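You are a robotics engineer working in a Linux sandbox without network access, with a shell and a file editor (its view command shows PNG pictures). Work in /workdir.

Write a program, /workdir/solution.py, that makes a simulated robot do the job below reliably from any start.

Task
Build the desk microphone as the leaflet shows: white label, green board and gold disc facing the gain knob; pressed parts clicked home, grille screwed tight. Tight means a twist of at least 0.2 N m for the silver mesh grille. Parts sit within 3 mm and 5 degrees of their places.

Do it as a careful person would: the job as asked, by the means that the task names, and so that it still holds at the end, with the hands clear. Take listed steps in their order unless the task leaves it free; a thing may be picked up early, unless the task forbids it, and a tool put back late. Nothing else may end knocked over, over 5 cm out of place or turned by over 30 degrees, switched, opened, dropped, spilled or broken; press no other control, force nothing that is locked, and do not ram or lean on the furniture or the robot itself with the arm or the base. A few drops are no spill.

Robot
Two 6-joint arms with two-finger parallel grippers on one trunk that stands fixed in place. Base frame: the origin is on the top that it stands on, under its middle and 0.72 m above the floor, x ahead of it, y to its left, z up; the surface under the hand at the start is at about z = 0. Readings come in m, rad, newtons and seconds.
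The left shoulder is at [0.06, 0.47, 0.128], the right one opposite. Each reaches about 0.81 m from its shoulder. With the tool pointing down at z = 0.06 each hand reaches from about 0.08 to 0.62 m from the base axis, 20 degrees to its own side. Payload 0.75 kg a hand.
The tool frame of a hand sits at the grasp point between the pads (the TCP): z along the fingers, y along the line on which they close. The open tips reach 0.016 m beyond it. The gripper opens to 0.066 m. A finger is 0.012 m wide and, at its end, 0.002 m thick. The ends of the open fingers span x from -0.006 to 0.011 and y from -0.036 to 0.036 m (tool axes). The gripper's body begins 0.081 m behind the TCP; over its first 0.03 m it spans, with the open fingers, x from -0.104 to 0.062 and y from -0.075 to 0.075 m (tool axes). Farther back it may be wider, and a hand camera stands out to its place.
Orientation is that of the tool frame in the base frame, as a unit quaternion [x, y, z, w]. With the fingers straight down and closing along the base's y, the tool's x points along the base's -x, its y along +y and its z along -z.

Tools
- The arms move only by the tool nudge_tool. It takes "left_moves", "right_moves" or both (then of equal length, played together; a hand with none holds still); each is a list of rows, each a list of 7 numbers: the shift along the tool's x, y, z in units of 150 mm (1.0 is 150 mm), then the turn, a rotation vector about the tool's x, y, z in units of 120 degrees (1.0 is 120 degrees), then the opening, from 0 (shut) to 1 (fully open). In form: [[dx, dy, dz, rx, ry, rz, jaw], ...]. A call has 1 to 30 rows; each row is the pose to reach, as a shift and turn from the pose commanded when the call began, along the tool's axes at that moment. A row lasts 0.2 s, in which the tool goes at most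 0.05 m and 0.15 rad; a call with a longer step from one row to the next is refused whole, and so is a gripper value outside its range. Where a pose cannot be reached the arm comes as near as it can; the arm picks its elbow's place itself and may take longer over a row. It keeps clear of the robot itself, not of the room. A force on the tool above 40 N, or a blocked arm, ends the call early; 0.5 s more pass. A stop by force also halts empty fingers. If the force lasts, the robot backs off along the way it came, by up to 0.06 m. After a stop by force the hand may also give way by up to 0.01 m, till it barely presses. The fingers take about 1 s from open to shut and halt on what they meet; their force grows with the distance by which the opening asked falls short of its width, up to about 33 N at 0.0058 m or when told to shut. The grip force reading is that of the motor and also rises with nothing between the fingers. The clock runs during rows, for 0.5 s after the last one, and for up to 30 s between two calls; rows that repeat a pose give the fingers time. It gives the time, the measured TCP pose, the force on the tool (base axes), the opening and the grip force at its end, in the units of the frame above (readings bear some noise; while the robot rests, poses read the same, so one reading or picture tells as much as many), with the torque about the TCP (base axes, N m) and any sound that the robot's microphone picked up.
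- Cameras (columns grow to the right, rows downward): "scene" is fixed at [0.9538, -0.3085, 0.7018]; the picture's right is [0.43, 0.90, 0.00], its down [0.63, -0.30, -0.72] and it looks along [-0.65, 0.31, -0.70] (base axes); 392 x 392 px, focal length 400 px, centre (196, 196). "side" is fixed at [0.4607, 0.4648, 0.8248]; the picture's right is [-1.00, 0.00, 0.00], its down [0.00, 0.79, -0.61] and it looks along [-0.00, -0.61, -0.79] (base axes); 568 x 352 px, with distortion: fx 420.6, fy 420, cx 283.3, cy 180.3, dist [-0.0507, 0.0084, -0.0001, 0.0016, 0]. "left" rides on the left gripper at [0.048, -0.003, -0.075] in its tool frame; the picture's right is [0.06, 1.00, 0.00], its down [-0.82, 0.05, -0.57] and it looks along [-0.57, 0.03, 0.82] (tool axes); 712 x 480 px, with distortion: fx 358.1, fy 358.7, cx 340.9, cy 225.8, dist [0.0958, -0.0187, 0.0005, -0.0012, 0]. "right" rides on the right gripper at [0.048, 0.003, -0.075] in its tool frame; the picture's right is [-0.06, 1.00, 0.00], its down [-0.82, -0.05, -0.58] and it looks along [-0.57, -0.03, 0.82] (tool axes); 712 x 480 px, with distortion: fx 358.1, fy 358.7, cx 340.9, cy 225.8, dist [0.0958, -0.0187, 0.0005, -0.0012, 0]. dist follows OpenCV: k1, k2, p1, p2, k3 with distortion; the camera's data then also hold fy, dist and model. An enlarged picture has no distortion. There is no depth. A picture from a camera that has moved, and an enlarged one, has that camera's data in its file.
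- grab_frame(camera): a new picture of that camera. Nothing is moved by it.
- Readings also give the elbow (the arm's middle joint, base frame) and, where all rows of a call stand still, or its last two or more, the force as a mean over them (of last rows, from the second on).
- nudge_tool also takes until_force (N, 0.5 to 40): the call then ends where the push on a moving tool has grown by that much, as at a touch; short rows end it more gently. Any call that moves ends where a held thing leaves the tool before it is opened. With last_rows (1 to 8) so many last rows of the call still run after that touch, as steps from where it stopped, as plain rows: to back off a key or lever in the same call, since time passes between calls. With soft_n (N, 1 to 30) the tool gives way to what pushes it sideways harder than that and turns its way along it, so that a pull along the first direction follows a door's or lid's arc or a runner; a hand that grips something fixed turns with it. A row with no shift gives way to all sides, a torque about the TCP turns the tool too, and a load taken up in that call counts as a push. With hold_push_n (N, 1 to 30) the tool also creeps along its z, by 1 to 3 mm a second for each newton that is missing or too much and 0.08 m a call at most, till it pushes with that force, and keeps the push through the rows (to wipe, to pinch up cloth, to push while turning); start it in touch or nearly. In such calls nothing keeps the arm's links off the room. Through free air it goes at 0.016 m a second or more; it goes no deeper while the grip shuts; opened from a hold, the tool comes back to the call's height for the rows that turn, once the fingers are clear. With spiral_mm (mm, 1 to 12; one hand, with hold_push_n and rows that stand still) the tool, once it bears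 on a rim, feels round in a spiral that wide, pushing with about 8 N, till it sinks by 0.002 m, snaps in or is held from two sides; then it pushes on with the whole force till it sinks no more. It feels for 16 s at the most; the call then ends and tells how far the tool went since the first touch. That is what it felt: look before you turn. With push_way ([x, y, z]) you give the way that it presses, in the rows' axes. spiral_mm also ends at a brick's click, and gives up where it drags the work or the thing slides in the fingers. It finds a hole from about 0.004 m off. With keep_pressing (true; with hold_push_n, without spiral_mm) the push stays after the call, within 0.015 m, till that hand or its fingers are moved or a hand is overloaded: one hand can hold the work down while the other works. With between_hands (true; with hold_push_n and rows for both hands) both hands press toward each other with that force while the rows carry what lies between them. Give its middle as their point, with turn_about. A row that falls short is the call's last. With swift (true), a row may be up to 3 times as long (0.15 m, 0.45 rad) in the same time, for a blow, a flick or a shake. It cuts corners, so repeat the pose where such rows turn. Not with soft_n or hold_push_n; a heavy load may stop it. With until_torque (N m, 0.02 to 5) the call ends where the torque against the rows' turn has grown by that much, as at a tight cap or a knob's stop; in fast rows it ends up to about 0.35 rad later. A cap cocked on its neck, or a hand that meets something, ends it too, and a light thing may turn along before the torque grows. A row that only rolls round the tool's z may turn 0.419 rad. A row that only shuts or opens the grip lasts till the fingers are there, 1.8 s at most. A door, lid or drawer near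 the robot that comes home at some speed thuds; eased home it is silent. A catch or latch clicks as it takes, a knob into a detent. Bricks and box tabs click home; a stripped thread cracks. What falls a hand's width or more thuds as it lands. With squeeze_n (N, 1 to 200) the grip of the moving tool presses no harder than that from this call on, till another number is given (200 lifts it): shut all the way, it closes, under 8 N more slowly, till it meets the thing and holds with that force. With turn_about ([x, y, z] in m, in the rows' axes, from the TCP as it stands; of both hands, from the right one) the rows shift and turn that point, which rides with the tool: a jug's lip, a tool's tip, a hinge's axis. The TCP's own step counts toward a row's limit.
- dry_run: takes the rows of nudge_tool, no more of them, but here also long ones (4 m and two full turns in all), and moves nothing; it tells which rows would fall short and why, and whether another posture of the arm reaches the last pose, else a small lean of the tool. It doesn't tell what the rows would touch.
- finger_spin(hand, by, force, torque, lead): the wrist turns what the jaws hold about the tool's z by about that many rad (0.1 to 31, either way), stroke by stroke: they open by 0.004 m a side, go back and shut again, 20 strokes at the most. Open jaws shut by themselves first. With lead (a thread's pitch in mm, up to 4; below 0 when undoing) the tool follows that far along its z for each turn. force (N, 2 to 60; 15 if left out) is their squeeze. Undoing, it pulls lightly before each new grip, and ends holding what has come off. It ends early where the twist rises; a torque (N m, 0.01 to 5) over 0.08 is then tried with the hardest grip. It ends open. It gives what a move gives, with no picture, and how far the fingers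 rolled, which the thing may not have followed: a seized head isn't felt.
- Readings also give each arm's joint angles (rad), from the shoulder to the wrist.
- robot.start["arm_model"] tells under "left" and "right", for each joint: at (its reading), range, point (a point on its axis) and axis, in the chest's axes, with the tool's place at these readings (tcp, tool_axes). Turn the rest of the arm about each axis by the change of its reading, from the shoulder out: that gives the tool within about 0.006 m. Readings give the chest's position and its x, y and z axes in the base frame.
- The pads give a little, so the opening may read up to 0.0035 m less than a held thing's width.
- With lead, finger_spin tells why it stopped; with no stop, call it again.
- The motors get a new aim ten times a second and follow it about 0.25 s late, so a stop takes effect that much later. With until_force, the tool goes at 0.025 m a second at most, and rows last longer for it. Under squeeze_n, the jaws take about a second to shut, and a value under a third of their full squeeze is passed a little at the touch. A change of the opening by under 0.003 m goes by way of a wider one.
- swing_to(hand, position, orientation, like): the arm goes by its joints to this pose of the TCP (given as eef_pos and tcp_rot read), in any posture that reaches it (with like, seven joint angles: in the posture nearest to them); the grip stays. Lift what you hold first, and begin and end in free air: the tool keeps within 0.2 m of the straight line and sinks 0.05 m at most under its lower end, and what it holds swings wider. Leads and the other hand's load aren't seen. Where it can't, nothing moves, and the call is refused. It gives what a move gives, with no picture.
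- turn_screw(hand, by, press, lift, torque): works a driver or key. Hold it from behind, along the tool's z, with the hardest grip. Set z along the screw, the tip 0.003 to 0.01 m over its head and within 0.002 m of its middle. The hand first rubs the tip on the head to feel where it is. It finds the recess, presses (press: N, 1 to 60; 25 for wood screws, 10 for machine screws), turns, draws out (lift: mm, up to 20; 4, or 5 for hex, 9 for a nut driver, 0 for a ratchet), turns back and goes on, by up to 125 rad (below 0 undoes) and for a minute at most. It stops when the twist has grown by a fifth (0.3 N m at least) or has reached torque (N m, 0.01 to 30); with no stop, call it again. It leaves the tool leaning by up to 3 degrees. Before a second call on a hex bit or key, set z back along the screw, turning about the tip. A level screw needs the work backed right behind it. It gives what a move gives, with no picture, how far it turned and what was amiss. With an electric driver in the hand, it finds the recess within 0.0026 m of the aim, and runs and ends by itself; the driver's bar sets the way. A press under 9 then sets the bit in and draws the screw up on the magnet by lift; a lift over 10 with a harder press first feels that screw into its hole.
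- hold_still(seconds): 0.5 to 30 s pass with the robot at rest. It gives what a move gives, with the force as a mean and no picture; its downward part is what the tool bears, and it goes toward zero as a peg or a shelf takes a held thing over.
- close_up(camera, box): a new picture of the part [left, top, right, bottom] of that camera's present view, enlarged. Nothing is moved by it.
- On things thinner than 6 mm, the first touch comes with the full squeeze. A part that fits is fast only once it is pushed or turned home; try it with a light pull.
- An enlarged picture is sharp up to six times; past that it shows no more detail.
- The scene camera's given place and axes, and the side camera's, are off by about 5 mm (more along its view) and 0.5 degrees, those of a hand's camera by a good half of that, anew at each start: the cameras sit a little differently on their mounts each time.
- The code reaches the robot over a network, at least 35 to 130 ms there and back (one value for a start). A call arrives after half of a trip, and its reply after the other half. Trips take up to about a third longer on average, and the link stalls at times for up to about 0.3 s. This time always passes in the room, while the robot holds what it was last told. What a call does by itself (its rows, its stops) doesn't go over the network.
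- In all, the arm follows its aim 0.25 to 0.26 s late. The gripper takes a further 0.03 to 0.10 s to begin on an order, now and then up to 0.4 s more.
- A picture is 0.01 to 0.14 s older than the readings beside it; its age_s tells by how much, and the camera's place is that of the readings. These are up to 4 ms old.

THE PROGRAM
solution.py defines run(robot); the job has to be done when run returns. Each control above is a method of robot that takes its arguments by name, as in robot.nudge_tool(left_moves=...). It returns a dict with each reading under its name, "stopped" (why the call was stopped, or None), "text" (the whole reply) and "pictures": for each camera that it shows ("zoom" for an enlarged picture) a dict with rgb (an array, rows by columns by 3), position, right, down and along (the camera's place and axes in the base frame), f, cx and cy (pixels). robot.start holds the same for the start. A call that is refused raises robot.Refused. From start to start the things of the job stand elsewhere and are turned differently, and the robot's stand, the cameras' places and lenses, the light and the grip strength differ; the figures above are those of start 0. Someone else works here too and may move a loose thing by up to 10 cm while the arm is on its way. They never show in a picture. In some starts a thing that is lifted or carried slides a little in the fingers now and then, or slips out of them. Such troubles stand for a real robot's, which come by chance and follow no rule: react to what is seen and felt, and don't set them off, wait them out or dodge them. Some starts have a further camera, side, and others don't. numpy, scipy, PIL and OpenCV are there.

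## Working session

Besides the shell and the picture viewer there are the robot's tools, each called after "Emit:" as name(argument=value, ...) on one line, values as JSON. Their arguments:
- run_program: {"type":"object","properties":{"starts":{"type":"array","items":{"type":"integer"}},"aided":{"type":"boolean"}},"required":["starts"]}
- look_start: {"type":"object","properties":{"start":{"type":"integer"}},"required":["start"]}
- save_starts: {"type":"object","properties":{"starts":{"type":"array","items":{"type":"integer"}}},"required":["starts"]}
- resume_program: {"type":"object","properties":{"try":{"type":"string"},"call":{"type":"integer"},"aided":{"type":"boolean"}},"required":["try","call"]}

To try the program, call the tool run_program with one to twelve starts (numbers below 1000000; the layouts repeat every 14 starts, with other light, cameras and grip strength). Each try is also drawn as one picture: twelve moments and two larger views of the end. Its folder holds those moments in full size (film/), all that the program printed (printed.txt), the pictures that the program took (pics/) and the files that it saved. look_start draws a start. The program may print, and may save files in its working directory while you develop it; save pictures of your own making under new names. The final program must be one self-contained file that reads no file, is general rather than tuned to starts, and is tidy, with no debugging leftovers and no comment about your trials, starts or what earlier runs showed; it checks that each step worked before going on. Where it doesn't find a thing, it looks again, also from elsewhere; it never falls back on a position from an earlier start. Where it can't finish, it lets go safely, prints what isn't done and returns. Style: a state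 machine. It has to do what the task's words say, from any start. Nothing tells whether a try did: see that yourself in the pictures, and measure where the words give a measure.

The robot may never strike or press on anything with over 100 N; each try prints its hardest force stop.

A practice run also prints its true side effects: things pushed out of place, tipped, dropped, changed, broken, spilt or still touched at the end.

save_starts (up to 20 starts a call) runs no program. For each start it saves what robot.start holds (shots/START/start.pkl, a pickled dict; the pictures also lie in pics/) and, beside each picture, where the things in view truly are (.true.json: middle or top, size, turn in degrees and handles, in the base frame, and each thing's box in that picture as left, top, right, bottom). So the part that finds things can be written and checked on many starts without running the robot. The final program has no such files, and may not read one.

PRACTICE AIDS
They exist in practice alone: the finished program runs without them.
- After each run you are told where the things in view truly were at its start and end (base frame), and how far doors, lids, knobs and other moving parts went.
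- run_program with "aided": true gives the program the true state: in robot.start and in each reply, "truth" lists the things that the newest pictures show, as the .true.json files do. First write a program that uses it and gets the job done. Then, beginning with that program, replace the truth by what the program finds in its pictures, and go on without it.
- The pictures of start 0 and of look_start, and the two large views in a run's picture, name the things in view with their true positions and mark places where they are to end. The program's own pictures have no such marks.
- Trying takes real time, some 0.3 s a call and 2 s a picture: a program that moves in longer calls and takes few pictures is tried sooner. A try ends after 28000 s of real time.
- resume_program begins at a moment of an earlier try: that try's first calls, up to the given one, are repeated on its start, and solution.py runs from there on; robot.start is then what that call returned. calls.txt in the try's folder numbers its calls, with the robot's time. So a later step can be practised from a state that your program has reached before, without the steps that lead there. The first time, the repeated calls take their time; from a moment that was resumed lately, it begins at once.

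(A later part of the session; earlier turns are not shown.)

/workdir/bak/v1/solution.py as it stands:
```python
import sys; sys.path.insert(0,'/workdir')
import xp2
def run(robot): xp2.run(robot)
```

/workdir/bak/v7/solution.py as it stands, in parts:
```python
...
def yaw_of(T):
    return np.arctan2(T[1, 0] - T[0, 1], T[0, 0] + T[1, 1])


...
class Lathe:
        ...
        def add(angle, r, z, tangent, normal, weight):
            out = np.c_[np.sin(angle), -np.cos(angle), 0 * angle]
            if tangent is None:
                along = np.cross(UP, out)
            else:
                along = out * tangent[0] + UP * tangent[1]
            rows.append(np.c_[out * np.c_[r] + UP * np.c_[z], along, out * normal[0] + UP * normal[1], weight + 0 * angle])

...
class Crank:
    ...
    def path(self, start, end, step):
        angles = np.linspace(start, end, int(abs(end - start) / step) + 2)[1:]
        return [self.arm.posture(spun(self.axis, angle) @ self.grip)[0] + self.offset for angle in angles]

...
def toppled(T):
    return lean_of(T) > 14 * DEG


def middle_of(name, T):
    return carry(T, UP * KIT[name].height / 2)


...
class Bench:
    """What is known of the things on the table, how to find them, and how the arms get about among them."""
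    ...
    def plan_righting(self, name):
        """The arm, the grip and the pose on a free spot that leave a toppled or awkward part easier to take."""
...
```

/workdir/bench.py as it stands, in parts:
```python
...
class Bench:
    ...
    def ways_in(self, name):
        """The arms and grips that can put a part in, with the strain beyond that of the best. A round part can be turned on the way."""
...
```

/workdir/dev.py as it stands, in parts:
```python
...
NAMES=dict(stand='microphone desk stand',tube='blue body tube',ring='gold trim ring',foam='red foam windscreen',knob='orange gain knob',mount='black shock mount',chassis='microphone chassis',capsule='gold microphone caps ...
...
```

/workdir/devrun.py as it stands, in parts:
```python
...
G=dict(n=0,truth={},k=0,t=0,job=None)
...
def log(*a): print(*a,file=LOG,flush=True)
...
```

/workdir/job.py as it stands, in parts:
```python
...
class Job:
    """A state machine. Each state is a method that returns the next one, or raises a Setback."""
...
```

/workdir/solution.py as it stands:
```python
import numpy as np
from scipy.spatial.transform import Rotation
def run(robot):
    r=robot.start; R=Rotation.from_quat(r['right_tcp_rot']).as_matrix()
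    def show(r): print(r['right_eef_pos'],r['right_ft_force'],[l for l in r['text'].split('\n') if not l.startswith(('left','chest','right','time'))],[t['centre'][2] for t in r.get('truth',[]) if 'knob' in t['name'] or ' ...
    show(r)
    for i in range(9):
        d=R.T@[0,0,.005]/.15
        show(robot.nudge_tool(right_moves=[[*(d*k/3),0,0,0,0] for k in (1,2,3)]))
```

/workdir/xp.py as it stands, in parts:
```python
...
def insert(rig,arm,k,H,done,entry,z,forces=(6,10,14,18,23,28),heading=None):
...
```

```bash
cd /workdir && cat search.py parts.py build.py t30.py
```

```text
from parts import *


# ---------------------------------------------------------------- finding things

# Mean and spread of brightness, redness and blueness, as logarithms of ratios to the board's wood.
COLOURS = {
    "wood": ((-0.08, 0, 0), (0.22, 0.04, 0.07)), "black": ((-1.1, -0.11, 0.22), (0.33, 0.08, 0.14)),
    "silver": ((-0.1, -0.12, 0.22), (0.35, 0.06, 0.08)), "orange": ((-0.3, 0.35, -0.25), (0.3, 0.12, 0.22)),
    "green": ((-0.9, -0.55, 0), (0.35, 0.2, 0.25)), "blue": ((-0.6, -0.45, 0.68), (0.4, 0.2, 0.17)),
    "gold": ((-0.45, 0.14, -0.48), (0.35, 0.08, 0.22)), "red": ((-0.6, 0.85, 0.18), (0.35, 0.15, 0.14))}
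HUES = {name: i for i, name in enumerate([*COLOURS, "mesh"])}
HUES["white"] = HUES["silver"]
BOARD_HALF = np.array([0.3, 0.15])
BOARD = placed([box("wood", (-300, 300), (-150, 150), (-7, 0))], np.eye(4))


def grid(xs, ys):
    return np.stack(np.meshgrid(xs, ys), -1).reshape(-1, 2)


def on_board(board, margin, spacing):
    """Evenly spaced points in the board's plane, up to `margin` beyond its edges."""
    flat = grid(*(np.arange(-half, half + 1e-6, spacing) for half in BOARD_HALF + margin))
    return carry(board, np.c_[flat, np.zeros(len(flat))])


def find_board(picture):
    """The board is the rectangle of its size that is warmer in colour than what lies around it."""
    cell, xs, ys = 0.01, np.arange(-0.2, 1.0, 0.01), np.arange(-0.7, 0.7, 0.01)
    places = np.c_[grid(xs, ys), np.full(len(xs) * len(ys), BOARD_TOP)]
    pixels = picture.project(places).reshape(len(ys), len(xs), 2)
    rgb = sample(picture.smooth, pixels) + 8
    warmth = np.log(rgb[..., 0] / rgb[..., 2])
    valid = (picture.holds(pixels) & (rgb[..., 1] > 75) & (warmth < 0.9) & (warmth > -0.2)).astype(np.float32)
    offsets, best = grid(*[np.arange(-37, 38) * cell] * 2), (-np.inf, None)
    for yaw in np.arange(0, np.pi, 3 * DEG):
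        beyond = (abs(offsets @ turn(UP * yaw)[:2, :2]) - BOARD_HALF).max(1).reshape(75, 75)
        means = []
        for zone, least in ((beyond < 0, 0.6), ((beyond > 0) & (beyond < 0.035), 0.3)):
            total, share = (cv2.filter2D(image, -1, zone / zone.sum(), borderType=cv2.BORDER_CONSTANT) for image in (warmth * valid, valid))
            means.append(total / np.maximum(share, least) if least > 0.5 else (total + 0.01) / (share + 0.02))
        contrast = (means[0] - means[1]).ravel()
        best = max(best, (contrast.max(), upright(places[contrast.argmax()], yaw)), key=lambda pair: pair[0])
    fit = locate(picture, BOARD, best[1], doubt([8 * MM, 8 * MM, 0.1 * MM], [1e-3, 1e-3, 2 * DEG]))
    return upright([*fit.T[:2, 3], BOARD_TOP], yaw_of(fit.T)) if best[0] > 0.1 and fit.support > 0.2 else None


def wood_colour(picture, board):
    """The board's colour in this picture, or None if too little of it shows."""
    points = on_board(board, -0.03, 0.01)
    pixels = picture.project(points)
    shown = picture.holds(pixels) & (cast(picture.screen, picture.eye, points - picture.eye)[0] > 1)
    if shown.sum() < 100:
        return None
    rgb = sample(picture.smooth, pixels[None, shown])[0] + 8
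    warmth = np.log(rgb[:, 0] / rgb[:, 2])
    plain = (warmth > 0.2) & (warmth < 0.9) & (rgb[:, 1] > 75)
    return np.median(rgb[plain], axis=0) if plain.sum() > 60 else None


def hue_maps(picture, wood):
    """For each of HUES, how likely each pixel is to show it."""
    logs = np.log((picture.smooth + 8) / np.float32(wood))
    features = np.stack([logs.mean(2), logs[..., 0] - logs[..., 1], logs[..., 2] - logs[..., 1]], -1)
    odds = np.array([(1 + (((features - np.float32(mean)) / np.float32(spread)) ** 2).sum(2) / 6) ** -4.5 for mean, spread in COLOURS.values()])
    maps = odds / (odds.sum(0) + 0.002)
    return np.r_[maps, [maps[HUES["silver"]] + maps[HUES["black"]]]]


def silhouette(picture, body, T, size=48, span=1.3):
    """A square of pixels around the body, how far their rays go to meet it, and the number of the solid met (-1 for none)."""
    body = shifted(body, T)
    shown = picture.project(corners(body))
    middle, half = (shown.min(0) + shown.max(0)) / 2, span / 2 * np.ptp(shown, axis=0).max()
    pixels = middle + grid(*[np.linspace(-half, half, size)] * 2)
    depth, solid = cast(body, picture.eye, picture.rays(pixels))
    return pixels, depth, np.where(np.isfinite(depth), solid, -1)


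class Pattern:
    """Coloured points on a body's visible side, and points just around it that should differ from their neighbours."""

    def __init__(self, picture, body, T, count=80):
        pixels, depth, solid = silhouette(picture, body, T)
        inside = solid >= 0
        away, nearest = distance_transform_edt(~inside.reshape(48, 48), return_indices=True)
        nearest = (nearest[0] * 48 + nearest[1]).ravel()
        around = (away.ravel() > 1.5) & (away.ravel() < 4.5)
        hues = np.array([HUES[s.colour] for s, _ in body])[solid[nearest]]
        share = np.bincount(hues[inside], minlength=len(HUES))[hues] + 1.0
        rng = np.random.default_rng(0)
        chosen = np.concatenate([rng.choice(len(pixels), count, p=odds / odds.sum()) for odds in (inside / np.sqrt(share) + 1e-12, around + 1e-12)])
        self.offsets = picture.eye + picture.rays(pixels[chosen]) * np.minimum(depth[nearest][chosen, None], 9) - T[:3, 3]
        self.hues, inside = hues[chosen], inside[chosen]
        self.zones = np.array([inside & (self.hues == hue) for hue in np.unique(self.hues[inside])] + [~inside], np.float32).T

    def match(self, picture, maps, places):
        """How well the picture's colours agree, from 0 to 1, with the body at each of the places."""
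        pixels = picture.project(places[:, None] + self.offsets)
        shown = picture.holds(pixels, 0)
        u, v = np.where(shown[..., None], pixels.round(), 0).astype(int).transpose(2, 0, 1)
        likeness = (maps[self.hues, v, u] * shown) @ self.zones / np.maximum(shown @ self.zones, 1)
        inner = np.exp(np.log(likeness[:, :-1] + 0.01) @ self.zones[:, :-1].sum(0) / max(self.zones[:, :-1].sum(), 1))
        return inner * (1 - likeness[:, -1]) * np.clip(shown.mean(1) * 2 - 0.6, 0, 1)


def likely_places(picture, maps, body, rests, places, count=3):
    """For each of the poses in which the body may rest, the best matching of the places, as (match, pose) pairs."""
    pixels = picture.project(places + UP * corners(shifted(body, rests[-1]))[:, 2].mean())
    places, pixels = places[picture.holds(pixels, 0)], pixels[picture.holds(pixels, 0)].astype(int)
    if len(places):
        size = int(np.ptp(picture.project(corners(body) + places.mean(0)), axis=0).max()) + 1
        colours = maps[list({HUES[solid.colour] for solid, _ in body} - {HUES["silver"]})].sum(0)
        places = places[cv2.blur(colours, (size, size))[pixels[:, 1], pixels[:, 0]] > 0.04]
    blocks, found = np.floor(places[:, :2] / 0.12), []
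    for rest in rests if len(places) else ():
        scores = np.zeros(len(places))
        for block in np.unique(blocks, axis=0):
            here = (blocks == block).all(1)
            scores[here] = Pattern(picture, body, pose(places[here].mean(0)) @ rest).match(picture, maps, places[here] + rest[:3, 3])
        for _ in range(count):
            best = scores.argmax()
            found.append((scores[best], pose(places[best]) @ rest))
            scores[np.linalg.norm(places - places[best], axis=1) < 0.02] = 0
    return [guess for guess in found if guess[0] > 0.06]


def colour_match(picture, maps, body, T):
    return Pattern(picture, body, T, 200).match(picture, maps, T[None, :3, 3])[0]


def blank(picture, maps, body):
    """Wipes from the colour maps what the body covers."""
    mask = np.zeros(maps.shape[1:], np.uint8)
    for piece in body:
        outline = np.clip(picture.project(corners([piece])), -3000, 3000).round().astype(np.int32)
        cv2.fillConvexPoly(mask, cv2.convexHull(outline), 1)
    maps[:, mask > 0] = 0


def front_evidence(picture, maps, body, T):
    """Whether the body's front mark stands out where it should (above 0), or is missing there (below 0)."""
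    pixels, depth, _ = silhouette(picture, body[-1:], T, 64, 1.4)
    seen = (cast(shifted(body[:-1], T) + picture.screen, picture.eye, picture.rays(pixels))[0] > depth) & picture.holds(pixels)
    if not seen.any():
        return 0.0
    away = distance_transform_edt(~seen.reshape(64, 64)).ravel()
    likeness = sample(maps[HUES[body[-1][0].colour]], pixels[None])[0]
    inner, outer = likeness[seen].mean(), likeness[(away > 1.5) & (away < 5)].mean()
    return min(seen.mean() * 50, 1) * (inner * max(1 - 1.5 * outer, 0) - 0.15)


def facings(picture, maps, body, T):
    """The body's poses when turned from T in steps of 15 degrees, and how well the picture bears out each."""
    cov, poses, scores = doubt(0.5 * MM, [0.3 * DEG, 0.3 * DEG, 4 * DEG]), [], []
    for step in range(24):
        turned = T @ upright((0, 0, 0), step * 15 * DEG)
        fit = refine([picture], body, turned, turned, cov, cov, 1)
        poses.append(fit.T)
        scores.append(fit.support + front_evidence(picture, maps, body, fit.T))
    return poses, np.array(scores)
from vision import *


# ---------------------------------------------------------------- the kit

BOARD_TOP = 7 * MM
SHAFT = pose((0, -40 * MM, 0))
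DISC = pose((0, 0, 24.7 * MM), turn((np.pi / 2, 0, 0)))


class Part:
    """A part of the kit, with its frame at the middle of its foot. A keyed part's last solid marks its front, toward -y."""

    def __init__(self, title, solids, seat, keyed=False):
        self.title, self.keyed = title, keyed
        self.body = placed(solids, np.eye(4))
        self.seat = pose(np.array(seat) * MM)
        points = corners(self.body)
        self.radius, self.height = np.hypot(points[:, 0], points[:, 1]).max(), points[:, 2].max()


KIT = {
    "stand": Part("desk stand", [
        Lathe("black", [(0, 0), (64.6, 0), (66, 1.4), (66, 10.7), (65.3, 11.8), (35, 17), (0, 17)], smooth=True),
        rod("black", 9, 17, 50.1), peg("silver", 4.95, 50.1, 60, 1.2), rod("black", 2.9, 17, 24.6, SHAFT),
        Lathe("silver", [(2.9, 24.7), (0, 24.7)], SHAFT)], (0, 0, 0), keyed=True),
    "knob": Part("gain knob", [
        Lathe("orange", [(0, 0), (8.8, 0), (8.8, 12.3), (8.1, 13.7), (0, 13.7)], smooth=True),
        Lathe("silver", [(6.8, 14), (0, 14)])], (0, -40, 18)),
    "mount": Part("shock mount", [
        sleeve("black", 25.44, 29, 11.9, 31.8), rod("black", 15.65, 0, 19.6), peg("silver", 4.95, 19.6, 29.5, 1.1),
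        Lathe("white", [(29.1, 15.5), (29.1, 27.6)], arc=30.5 * DEG)], (0, 0, 50), keyed=True),
    "chassis": Part("chassis", [
        rod("black", 23, 0, 22), Lathe("silver", [(20.2, 22), (20.2, 23), (18.55, 27), (0, 27)]),
        box("silver", (-17, 17), (-4, 4), (27, 78)), Lathe("silver", [(0, 78), (20.07, 78), (20.07, 86), (18.55, 90), (0, 90)]),
        peg("silver", 5, 90, 98, 1.3), box("green", (-14.2, 14.2), (-4.3, -3), (28, 77.5))], (0, 0, 70), keyed=True),
    "tube": Part("body tube", [sleeve("blue", 21.35, 23.05, 0, 50)], (0, 0, 92)),
    "ring": Part("trim ring", [sleeve("gold", 21.3, 24, 0, 10)], (0, 0, 142)),
    "capsule": Part("capsule", [
        box("white", (-8.9, 8.9), (-8.9, 8.9), (0, 9.9)),
        Lathe("black", [(0, -4.9), (14.4, -4.9), (14.9, -4.4), (14.9, 4.4), (14.4, 4.9), (0, 4.9)], DISC, smooth=True),
        Lathe("gold", [(13.6, 5.3), (0, 5.3)], DISC)], (0, 0, 160), keyed=True),
    "grille": Part("mesh grille", [
        Lathe("mesh", [(0, 0), (23.5, 0), (23.5, 49.9)]), Lathe("silver", [(23.5, 49.9), (21.15, 56.2), (0, 56.2)])], (0, 0, 152.3)),
    "foam": Part("foam windscreen", [
        Lathe("red", [(0, 0), (28, 0), (29, 3), (29, 40), (27, 47), (21, 53), (11, 56), (0, 57)], smooth=True)], (0, 0, 162)),
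}
"""concatenates the modules into one file"""
import re,sys
out=['"""Builds the desk microphone: finds each part by fitting its shape to the pictures, and puts it in under the eye of the hand\'s camera."""']
for m in 'vision parts search arm bench job'.split():
    out.append(re.sub(r'^from \w+ import \*\n+','',open(m+'.py').read()).rstrip()+'\n\n')
open(sys.argv[1] if len(sys.argv)>1 else 'final.py','w').write('\n'.join(out).rstrip()+'\n')
import json,glob,pickle
from job import *
from dev import NAMES
class R: pass
def world(s):
    r=R(); r.start=pickle.load(open('shots/%d/start.pkl'%s,'rb')); b=Bench(Rig(r)); T={}
    for f in glob.glob('shots/%d/pics/*.true.json'%s):
        for t in json.load(open(f))['things']: T[t['name']]=t
    b.places={k:upright([*T[n]['centre'][:2],T[n]['foot_top_z'][k=='board']],T[n]['yaw']*DEG) for k,n in NAMES.items() if n in T and (k in KIT or k=='board')}
    b.board=b.places.pop('board'); b.front=yaw_of(b.places['stand']); return b,T
if __name__=='__main__':
  from t28 import clear
  for s in (0,2,4,5,8,11,12,17,21,15,6,10,13,23):
    b,T=world(s); busy=None; row=[]
    for k in STEPS:
        if k not in b.places: row.append(k[:2]+' unseen'); b.seats[k]=KIT[k].seat; continue
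        st,arm,grip,spot=b.plan_pick(k,busy)
        if spot is not None or arm is None: row.append(k+' REARRANGE'); b.seats[k]=KIT[k].seat; del b.places[k]; continue
        G=b.places.pop(k)@grip; ov=b.plan_overlook(arm,k,inverse(grip)); busy=arm
        goal=b.places['stand']@KIT[k].seat; goal=spun(goal,yaw_of(inverse(goal)@ov@inverse(grip)))@grip
        cl=[clear(arm,arm.posture(X)[0],T['leaflet'])[0][0] for X in (G,goal)]; cl=min(99,*[c if c>-60 else 99 for c in cl])
        b.seats[k]=KIT[k].seat; row.append('%s %s%2.0f c%2.0f s%.0f'%(k[:2],arm.side[0],np.degrees(np.arccos(-G[2,2])),cl,st))
        if k=='grille':
            axis=b.places['stand']@KIT[k].seat; a,g,h=b.plan_strokes(axis); q,r=a.posture(axis@g); row.append('SCREW %s%.0f r%.3f c%.0f'%(a.side[0],np.degrees(np.arccos(-g[2,2])),r,clear(a,q,T['leaflet'])[0][0]))
    print('%2d'%s,' | '.join(row))
```

```bash
cd /workdir && cat > stub_re.py <<'EOF'
import sys; sys.path.insert(0,'/workdir')
import devrun, job as J, bench as B, numpy as np
from job import *
done=set()
real_cross=B.Bench.crosswise_grips
def cross(s,name):
    gs=real_cross(s,name); T=s.places[name]
    if name in done: return gs
    tilt=lambda g: np.degrees(np.arcsin(-(T@g)[2,0]))
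    hi=[g for g in gs if tilt(g)>40]
    return hi or gs
B.Bench.crosswise_grips=cross
def plan_pick(s,name,busy):
    p=s.plan_righting(name,s.ways_in(name))
    if p.arm is None:
        done.add(name); p=s.plan_righting(name,s.ways_in(name))
    T=s.places[name]
    devrun.log('  PLAN',name,p.strain,p.arm and p.arm.side,p.arm and np.degrees(np.arcsin(-(T@p.grip)[2,0])).round(),p.arm and p.spot[:3,3])
    return p
B.Bench.plan_pick=plan_pick
real_set=Job.set_right; moved=set()
def set_right(s):
    r=real_set(s); moved.add(s.name); return r
Job.set_right=set_right
real_choose=Job.choose
def choose(s):
    if s.todo and s.name in moved and s.name in s.bench.places and not toppled(s.bench.places[s.name]):
        t=devrun.G['truth'].get(devrun.NAMES[s.name]); T=s.bench.places[s.name]
        print(s.name,'believed',middle_of(s.name,T).round(3),round(np.degrees(yaw_of(T))),'true',t['centre'],t['yaw'],t['tilt'])
        s.todo=s.todo[1:]; s.setbacks=0; s.bench.upset=None
    return real_choose(s)
Job.choose=choose
def run(robot): devrun.run(robot)
EOF
cp stub_re.py solution.py; python3 t30.py | head -3
```

```text
 0 kn r28 c31 s11 | mo r20 c83 s0 | ch r18 c86 s0 | tu r32 c26 s4 | ri l30 c99 s4 | ca r15 c68 s1 | gr r32 c60 s0 | SCREW r0 r0.562 c52 | fo l40 c99 s2
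 2 kn r28 c37 s11 | mo r20 c89 s0 | ch r18 c97 s0 | tu r32 c35 s4 | ri l30 c99 s4 | ca r15 c63 s1 | gr r32 c55 s0 | SCREW r0 r0.563 c53 | fo l40 c99 s2
 4 kn r28 c32 s9 | mo r20 c88 s0 | ch r18 c89 s0 | tu r40 c34 s6 | ri l30 c99 s9 | ca r15 c70 s1 | gr r32 c52 s0 | SCREW r0 r0.564 c53 | fo l40 c99 s4
```

Emit:
run_program(starts=[0,13,15], aided=true)

```text
start 0: the program ran to its end; ended at 549 s after 302 calls; force stops 0; side effects: none; picture: runs/053_start0/film.png
truly, at the start (base frame, m): microphone desk stand middle [0.36, -0.074, 0.037], turned 136.0 degrees; blue body tube middle [0.584, -0.18, 0.032], turned 136.0 degrees; gold trim ring middle [0.315, 0.081, 0.012], turned 136.0 degrees; red foam windscreen middle [0.247, 0.148, 0.036], turned 136.0 degrees; orange gain knob middle [0.509, -0.107, 0.014], turned 136.0 degrees; black shock mount middle [0.446, -0.186, 0.023], turned 136.0 degrees; microphone chassis middle [0.514, -0.252, 0.056], turned 136.0 degrees; gold microphone capsule middle [0.246, 0.01, 0.027], turned 136.0 degrees; silver mesh grille middle [0.178, 0.076, 0.036], turned 136.0 degrees; leaflet middle [0.2, -0.284, 0.133], turned 129.0 degrees; microphone kit board middle [0.388, -0.045, 0.004], turned 136.0 degrees
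truly, at the end (base frame, m): microphone desk stand middle [0.36, -0.074, 0.037], turned 136.0 degrees; blue body tube middle [0.567, -0.218, 0.032], turned 140.0 degrees; gold trim ring middle [0.424, 0.061, 0.012], turned -62.0 degrees; red foam windscreen middle [0.246, 0.168, 0.036], turned 165.0 degrees; orange gain knob middle [0.353, 0.133, 0.014], turned -103.0 degrees; black shock mount middle [0.46, -0.184, 0.023], turned 136.0 degrees; microphone chassis middle [0.389, -0.183, 0.056], turned 136.0 degrees; gold microphone capsule middle [0.212, -0.008, 0.027], turned 135.0 degrees; silver mesh grille middle [0.28, 0.063, 0.036], turned -14.0 degrees; leaflet middle [0.2, -0.284, 0.133], turned 129.0 degrees; orange t-shirt middle [0.573, -0.514, 0.028], its own corners (two of the hem, then the upper outer ends) [[0.684, -0.469, 0.002], [0.53, -0.476, 0.001], [0.558, -0.475, 0.017], [0.657, -0.544, 0.001]], the middle of its top edge [0.509, -0.546, 0.006], 21% lying open
Setback: the gain knob has to be set down in a better way first
knob believed [0.358 0.142 0.014] 0 true [0.353, 0.133, 0.014] -103.0 0
Setback: the shock mount has to be set down in a better way first
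mount believed [ 0.465 -0.174  0.023] 136 true [0.46, -0.183, 0.023] 136.0 0
Setback: the chassis has to be set down in a better way first
chassis believed [ 0.399 -0.175  0.056] 135 true [0.389, -0.183, 0.056] 136.0 0
Setback: the body tube has to be set down in a better way first
tube believed [ 0.574 -0.21   0.032] 0 true [0.567, -0.218, 0.032] 140.0 0
Setback: the trim ring has to be set down in a better way first
Setback: the left arm was stopped on its way
Setback: the trim ring has to be set down in a better way first
ring believed [0.431 0.071 0.012] 0 true [0.424, 0.061, 0.012] -62.0 0
Setback: the capsule has to be set down in a better way first
capsule believed [ 0.215 -0.001  0.027] 135 true [0.212, -0.008, 0.027] 135.0 0
Setback: the mesh grille has to be set down in a better way first
grille believed [0.289 0.073 0.035] -1 true [0.28, 0.063, 0.036] -14.0 0
Setback: the foam windscreen has to be set down in a better way first
foam believed [0.254 0.178 0.036] 0 true [0.246, 0.168, 0.036] 165.0 0
The microphone is built.
calls 302 sim 549 real 815

start 13: the program ran to its end; ended at 491 s after 264 calls; force stops 0; side effects: none; picture: runs/053_start13/film.png
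truly, at the start (base frame, m): microphone desk stand middle [0.274, -0.014, 0.037], turned 48.0 degrees; blue body tube middle [0.174, -0.241, 0.032], turned 48.0 degrees; gold trim ring middle [0.427, 0.035, 0.012], turned 48.0 degrees; red foam windscreen middle [0.492, 0.105, 0.036], turned 48.0 degrees; orange gain knob middle [0.245, -0.164, 0.014], turned 48.0 degrees; black shock mount middle [0.165, -0.104, 0.023], turned 48.0 degrees; microphone chassis middle [0.101, -0.174, 0.056], turned 48.0 degrees; gold microphone capsule middle [0.354, 0.103, 0.027], turned 48.0 degrees; silver mesh grille middle [0.418, 0.173, 0.036], turned 48.0 degrees; leaflet middle [0.154, 0.234, 0.133], turned 47.0 degrees; microphone kit board middle [0.303, -0.041, 0.004], turned 48.0 degrees; folded purple t-shirt middle [0.502, 0.461, 0.031], turned 46.0 degrees; folded purple t-shirt middle [0.503, 0.453, 0.01], turned 44.0 degrees
truly, at the end (base frame, m): microphone desk stand middle [0.274, -0.014, 0.037], turned 48.0 degrees; blue body tube middle [0.308, -0.188, 0.032], turned 167.0 degrees; gold trim ring middle [0.478, -0.002, 0.012], turned -12.0 degrees; red foam windscreen middle [0.169, -0.265, 0.036], turned -162.0 degrees; orange gain knob middle [0.275, -0.225, 0.014], turned 108.0 degrees; black shock mount middle [0.199, -0.157, 0.023], turned 48.0 degrees; microphone chassis middle [0.129, -0.161, 0.056], turned 48.0 degrees; gold microphone capsule middle [0.404, 0.066, 0.027], turned 18.0 degrees; silver mesh grille middle [0.399, 0.142, 0.036], turned 48.0 degrees; folded purple t-shirt middle [0.502, 0.461, 0.031], turned 46.0 degrees; teal t-shirt middle [0.341, 0.633, 0.028], its own corners (two of the hem, then the upper outer ends) [[0.296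, 0.744, 0.002], [0.303, 0.589, 0.001], [0.302, 0.618, 0.017], [0.371, 0.717, 0.001]], the middle of its top edge [0.374, 0.568, 0.006], 21% lying open; folded purple t-shirt middle [0.503, 0.453, 0.01], turned 44.0 degrees; leaflet middle [0.154, 0.234, 0.133], turned 47.0 degrees
Setback: the gain knob has to be set down in a better way first
knob believed [ 0.275 -0.224  0.014] 0 true [0.275, -0.225, 0.014] 108.0 0
Setback: the shock mount has to be set down in a better way first
mount believed [ 0.201 -0.157  0.023] 48 true [0.199, -0.157, 0.023] 48.0 0
Setback: the chassis has to be set down in a better way first
chassis believed [ 0.129 -0.161  0.056] 47 true [0.129, -0.161, 0.056] 48.0 0
Setback: the body tube has to be set down in a better way first
tube believed [ 0.309 -0.186  0.032] 0 true [0.308, -0.188, 0.032] 167.0 0
Setback: the trim ring has to be set down in a better way first
ring believed [ 0.477 -0.003  0.012] 0 true [0.478, -0.002, 0.012] -12.0 0
Setback: the capsule has to be set down in a better way first
capsule believed [0.405 0.066 0.027] 18 true [0.404, 0.066, 0.027] 18.0 0
Setback: the mesh grille has to be set down in a better way first
grille believed [0.401 0.142 0.035] 0 true [0.399, 0.142, 0.036] 48.0 0
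Setback: the foam windscreen has to be set down in a better way first
foam believed [ 0.169 -0.266  0.036] 0 true [0.169, -0.265, 0.036] -162.0 0
The microphone is built.
calls 264 sim 491 real 720

start 15: the program ran to its end; ended at 448 s after 254 calls; force stops 0; side effects: none; picture: runs/053_start15/film.png
truly, at the start (base frame, m): microphone desk stand middle [0.366, 0.064, 0.037], turned 46.0 degrees; blue body tube middle [0.26, -0.16, 0.032], turned 46.0 degrees; gold trim ring middle [0.521, 0.108, 0.012], turned 46.0 degrees; red foam windscreen middle [0.588, 0.176, 0.036], turned 46.0 degrees; orange gain knob middle [0.333, -0.085, 0.014], turned 46.0 degrees; black shock mount middle [0.254, -0.022, 0.023], turned 46.0 degrees; microphone chassis middle [0.188, -0.09, 0.056], turned 46.0 degrees; gold microphone capsule middle [0.45, 0.178, 0.027], turned 46.0 degrees; silver mesh grille middle [0.516, 0.246, 0.036], turned 46.0 degrees; leaflet middle [0.181, 0.3, 0.133], turned 46.0 degrees; microphone kit board middle [0.395, 0.036, 0.004], turned 46.0 degrees
truly, at the end (base frame, m): microphone desk stand middle [0.366, 0.064, 0.037], turned 46.0 degrees; blue body tube middle [0.29, -0.217, 0.032], turned 106.0 degrees; gold trim ring middle [0.22, -0.147, 0.012], turned 16.0 degrees; red foam windscreen middle [0.537, 0.106, 0.036], turned 135.0 degrees; orange gain knob middle [0.432, -0.074, 0.014], turned -104.0 degrees; black shock mount middle [0.254, -0.04, 0.023], turned 45.0 degrees; microphone chassis middle [0.182, -0.04, 0.056], turned 45.0 degrees; gold microphone capsule middle [0.425, 0.211, 0.027], turned 45.0 degrees; silver mesh grille middle [0.496, 0.213, 0.036], turned 45.0 degrees; leaflet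 middle [0.189, 0.291, 0.133], turned 46.0 degrees; folded purple t-shirt middle [0.573, 0.532, 0.031], turned 46.0 degrees; folded purple t-shirt middle [0.574, 0.523, 0.01], turned 44.0 degrees
Setback: the gain knob has to be set down in a better way first
knob believed [ 0.42  -0.075  0.014] 0 true [0.432, -0.074, 0.014] -104.0 0
Setback: the shock mount has to be set down in a better way first
mount believed [ 0.243 -0.045  0.023] 47 true [0.254, -0.04, 0.023] 45.0 0
Setback: the chassis has to be set down in a better way first
chassis believed [ 0.171 -0.046  0.056] 47 true [0.182, -0.04, 0.056] 45.0 0
Setback: the body tube has to be set down in a better way first
tube believed [ 0.279 -0.221  0.032] 0 true [0.29, -0.217, 0.032] 106.0 0
Setback: the trim ring has to be set down in a better way first
ring believed [ 0.209 -0.153  0.012] 0 true [0.22, -0.147, 0.012] 16.0 0
Setback: the capsule has to be set down in a better way first
capsule believed [0.415 0.209 0.027] 45 true [0.425, 0.211, 0.027] 45.0 0
Setback: the mesh grille has to be set down in a better way first
grille believed [0.484 0.212 0.035] 1 true [0.496, 0.213, 0.036] 45.0 0
Setback: the foam windscreen has to be set down in a better way first
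Setback: the left arm was stopped on its way
Setback: the foam windscreen has to be set down in a better way first
foam believed [0.524 0.107 0.036] 0 true [0.537, 0.106, 0.036] 135.0 0
The microphone is built.
calls 254 sim 448 real 681
```

```bash
cd /workdir; grep -n -B8 -A6 "SETBACK the left" runs/053_start0/log.txt | cut -c1-330; echo ------; grep -n -B8 -A6 "SETBACK the left" runs/053_start15/log.txt | cut -c1-330; grep -n "TRUTH\|PLAN" runs/053_start15/log.txt | cut -c1-200; grep -n "TRUTH\|PLAN" runs/053_start0/log.txt | cut -c1-200
```

```text
172-    159 discover s0.62 n518 d -1.3 -4.8 3.8 -0.5 0.4 -0.3
173-159 t297 STATE grasp ['ring'] left
174-    161 follow_up s0.59 n728 d 0.3 0.0 0.1 0.0 -0.0 -0.0
175-    163 follow_up s0.62 n791 d 0.3 0.3 0.1 0.0 -0.1 -0.0
176-    167 follow_up s0.62 n840 d -0.1 -0.0 0.1 -0.0 0.0 0.0
177-    170 fit_held s0.70 n808 d -1.4 1.0 0.3 -0.2 0.0 -0.1
178-    170 fit_held s0.71 n807 d -1.4 1.0 0.3 -0.2 0.0 -0.1
179-      SAID 171 stopped in row 9 (left hand): the held thing left the tool; the commanded pose is now the measured one
180:  SETBACK the left arm was stopped on its way
181-171 t313 STATE recover ['ring'] left
182-174 t318 STATE search ['ring'] left
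183-    190 fit_fallen s0.70 n224 d -1.8 0.8 -2.1 0.4 -0.5 -0.1
184-190 t327 STATE examine ['ring'] left
185-    192 fit_fallen s0.64 n466 d 0.9 0.1 -1.1 0.4 -0.1 0.0
186-  PLAN ring 7.377935512576127 left 42.0 [0.429 0.072 0.007]
------
165-    223 discover s0.82 n253 d 3.4 0.4 1.2 -0.5 -0.1 0.2
166-223 t390 STATE grasp ['foam'] left
167-      TRUTH 224 leaflet [0.181, 0.3, 0.133] -> [0.185, 0.295, 0.133] yaw 46.0 45.0 tilt 0
168-      SAID 224 the left upper arm leant on something, up to 14 N
169-    225 follow_up s0.80 n270 d -0.3 0.4 -0.1 -0.0 0.1 0.0
170-      TRUTH 226 red foam windscreen [0.588, 0.176, 0.036] -> [0.593, 0.172, 0.036] yaw 46.0 46.0 tilt 1
171-      TRUTH 226 leaflet [0.185, 0.295, 0.133] -> [0.187, 0.29, 0.133] yaw 45.0 46.0 tilt 0
172-      SAID 226 the left upper arm leant on something, up to 43 N | hardest press of base, trunk or arm so far: 43 N | stops so far: 1 | stopped in row 6 (left hand): the arm was blocked (upper arm on something outside); the commanded pose is now the measured one
173:  SETBACK the left arm was stopped on its way
174-226 t394 STATE recover ['foam'] left
175-      SAID 227 the left upper arm leant on something, up to 29 N | hardest press of base, trunk or arm so far: 43 N | stops so far: 1
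176-  PLAN foam 38.08446958541778 left 54.0 [0.522 0.106 0.007]
177-  SETBACK the foam windscreen has to be set down in a better way first
178-227 t397 STATE approach ['foam'] left
179-      SAID 228 hardest press of base, trunk or arm so far: 43 N | stops so far: 1
11:  PLAN knob 4.5993275835764225 right 42.0 [ 0.42  -0.073  0.007]
35:  PLAN mount 0.4317114310344864 right 42.0 [ 0.243 -0.041  0.007]
57:  PLAN chassis 0.2758585566580524 right 42.0 [ 0.172 -0.043  0.007]
79:  PLAN tube 0.2547815657176601 right 42.0 [ 0.282 -0.217  0.007]
101:  PLAN ring 9.170820717730422 right 48.0 [ 0.21  -0.148  0.007]
116:  PLAN capsule 5.598492343359632 left 42.0 [0.414 0.21  0.007]
140:  PLAN grille 7.461212353312431 left 42.0 [0.485 0.212 0.007]
162:  PLAN foam 39.536764862404254 left 48.0 [0.486 0.141 0.007]
167:      TRUTH 224 leaflet [0.181, 0.3, 0.133] -> [0.185, 0.295, 0.133] yaw 46.0 45.0 tilt 0
170:      TRUTH 226 red foam windscreen [0.588, 0.176, 0.036] -> [0.593, 0.172, 0.036] yaw 46.0 46.0 tilt 1
171:      TRUTH 226 leaflet [0.185, 0.295, 0.133] -> [0.187, 0.29, 0.133] yaw 45.0 46.0 tilt 0
176:  PLAN foam 38.08446958541778 left 54.0 [0.522 0.106 0.007]
17:  PLAN knob 6.154567317995509 left 48.0 [0.358 0.142 0.007]
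41:  PLAN mount 2.516875102761474 right 42.0 [ 0.467 -0.175  0.007]
105:  PLAN chassis 0.4422726172818496 right 42.0 [ 0.397 -0.176  0.007]
147:  PLAN tube 4.260396291446561 right 42.0 [ 0.574 -0.21   0.007]
169:  PLAN ring 4.849289954086215 left 42.0 [0.288 0.07  0.007]
186:  PLAN ring 7.377935512576127 left 42.0 [0.429 0.072 0.007]
199:  PLAN capsule 3.692774062598842 right 42.0 [ 0.218 -0.001  0.007]
231:  PLAN grille 0.900152504850376 left 42.0 [0.288 0.07  0.007]
253:  PLAN foam 0.6404168173545212 left 42.0 [0.252 0.176 0.007]
```

```bash
cd /workdir && python3 build.py solution.py && python3 -c "import solution" && wc -l solution.py
```

```text
2028 solution.py
```

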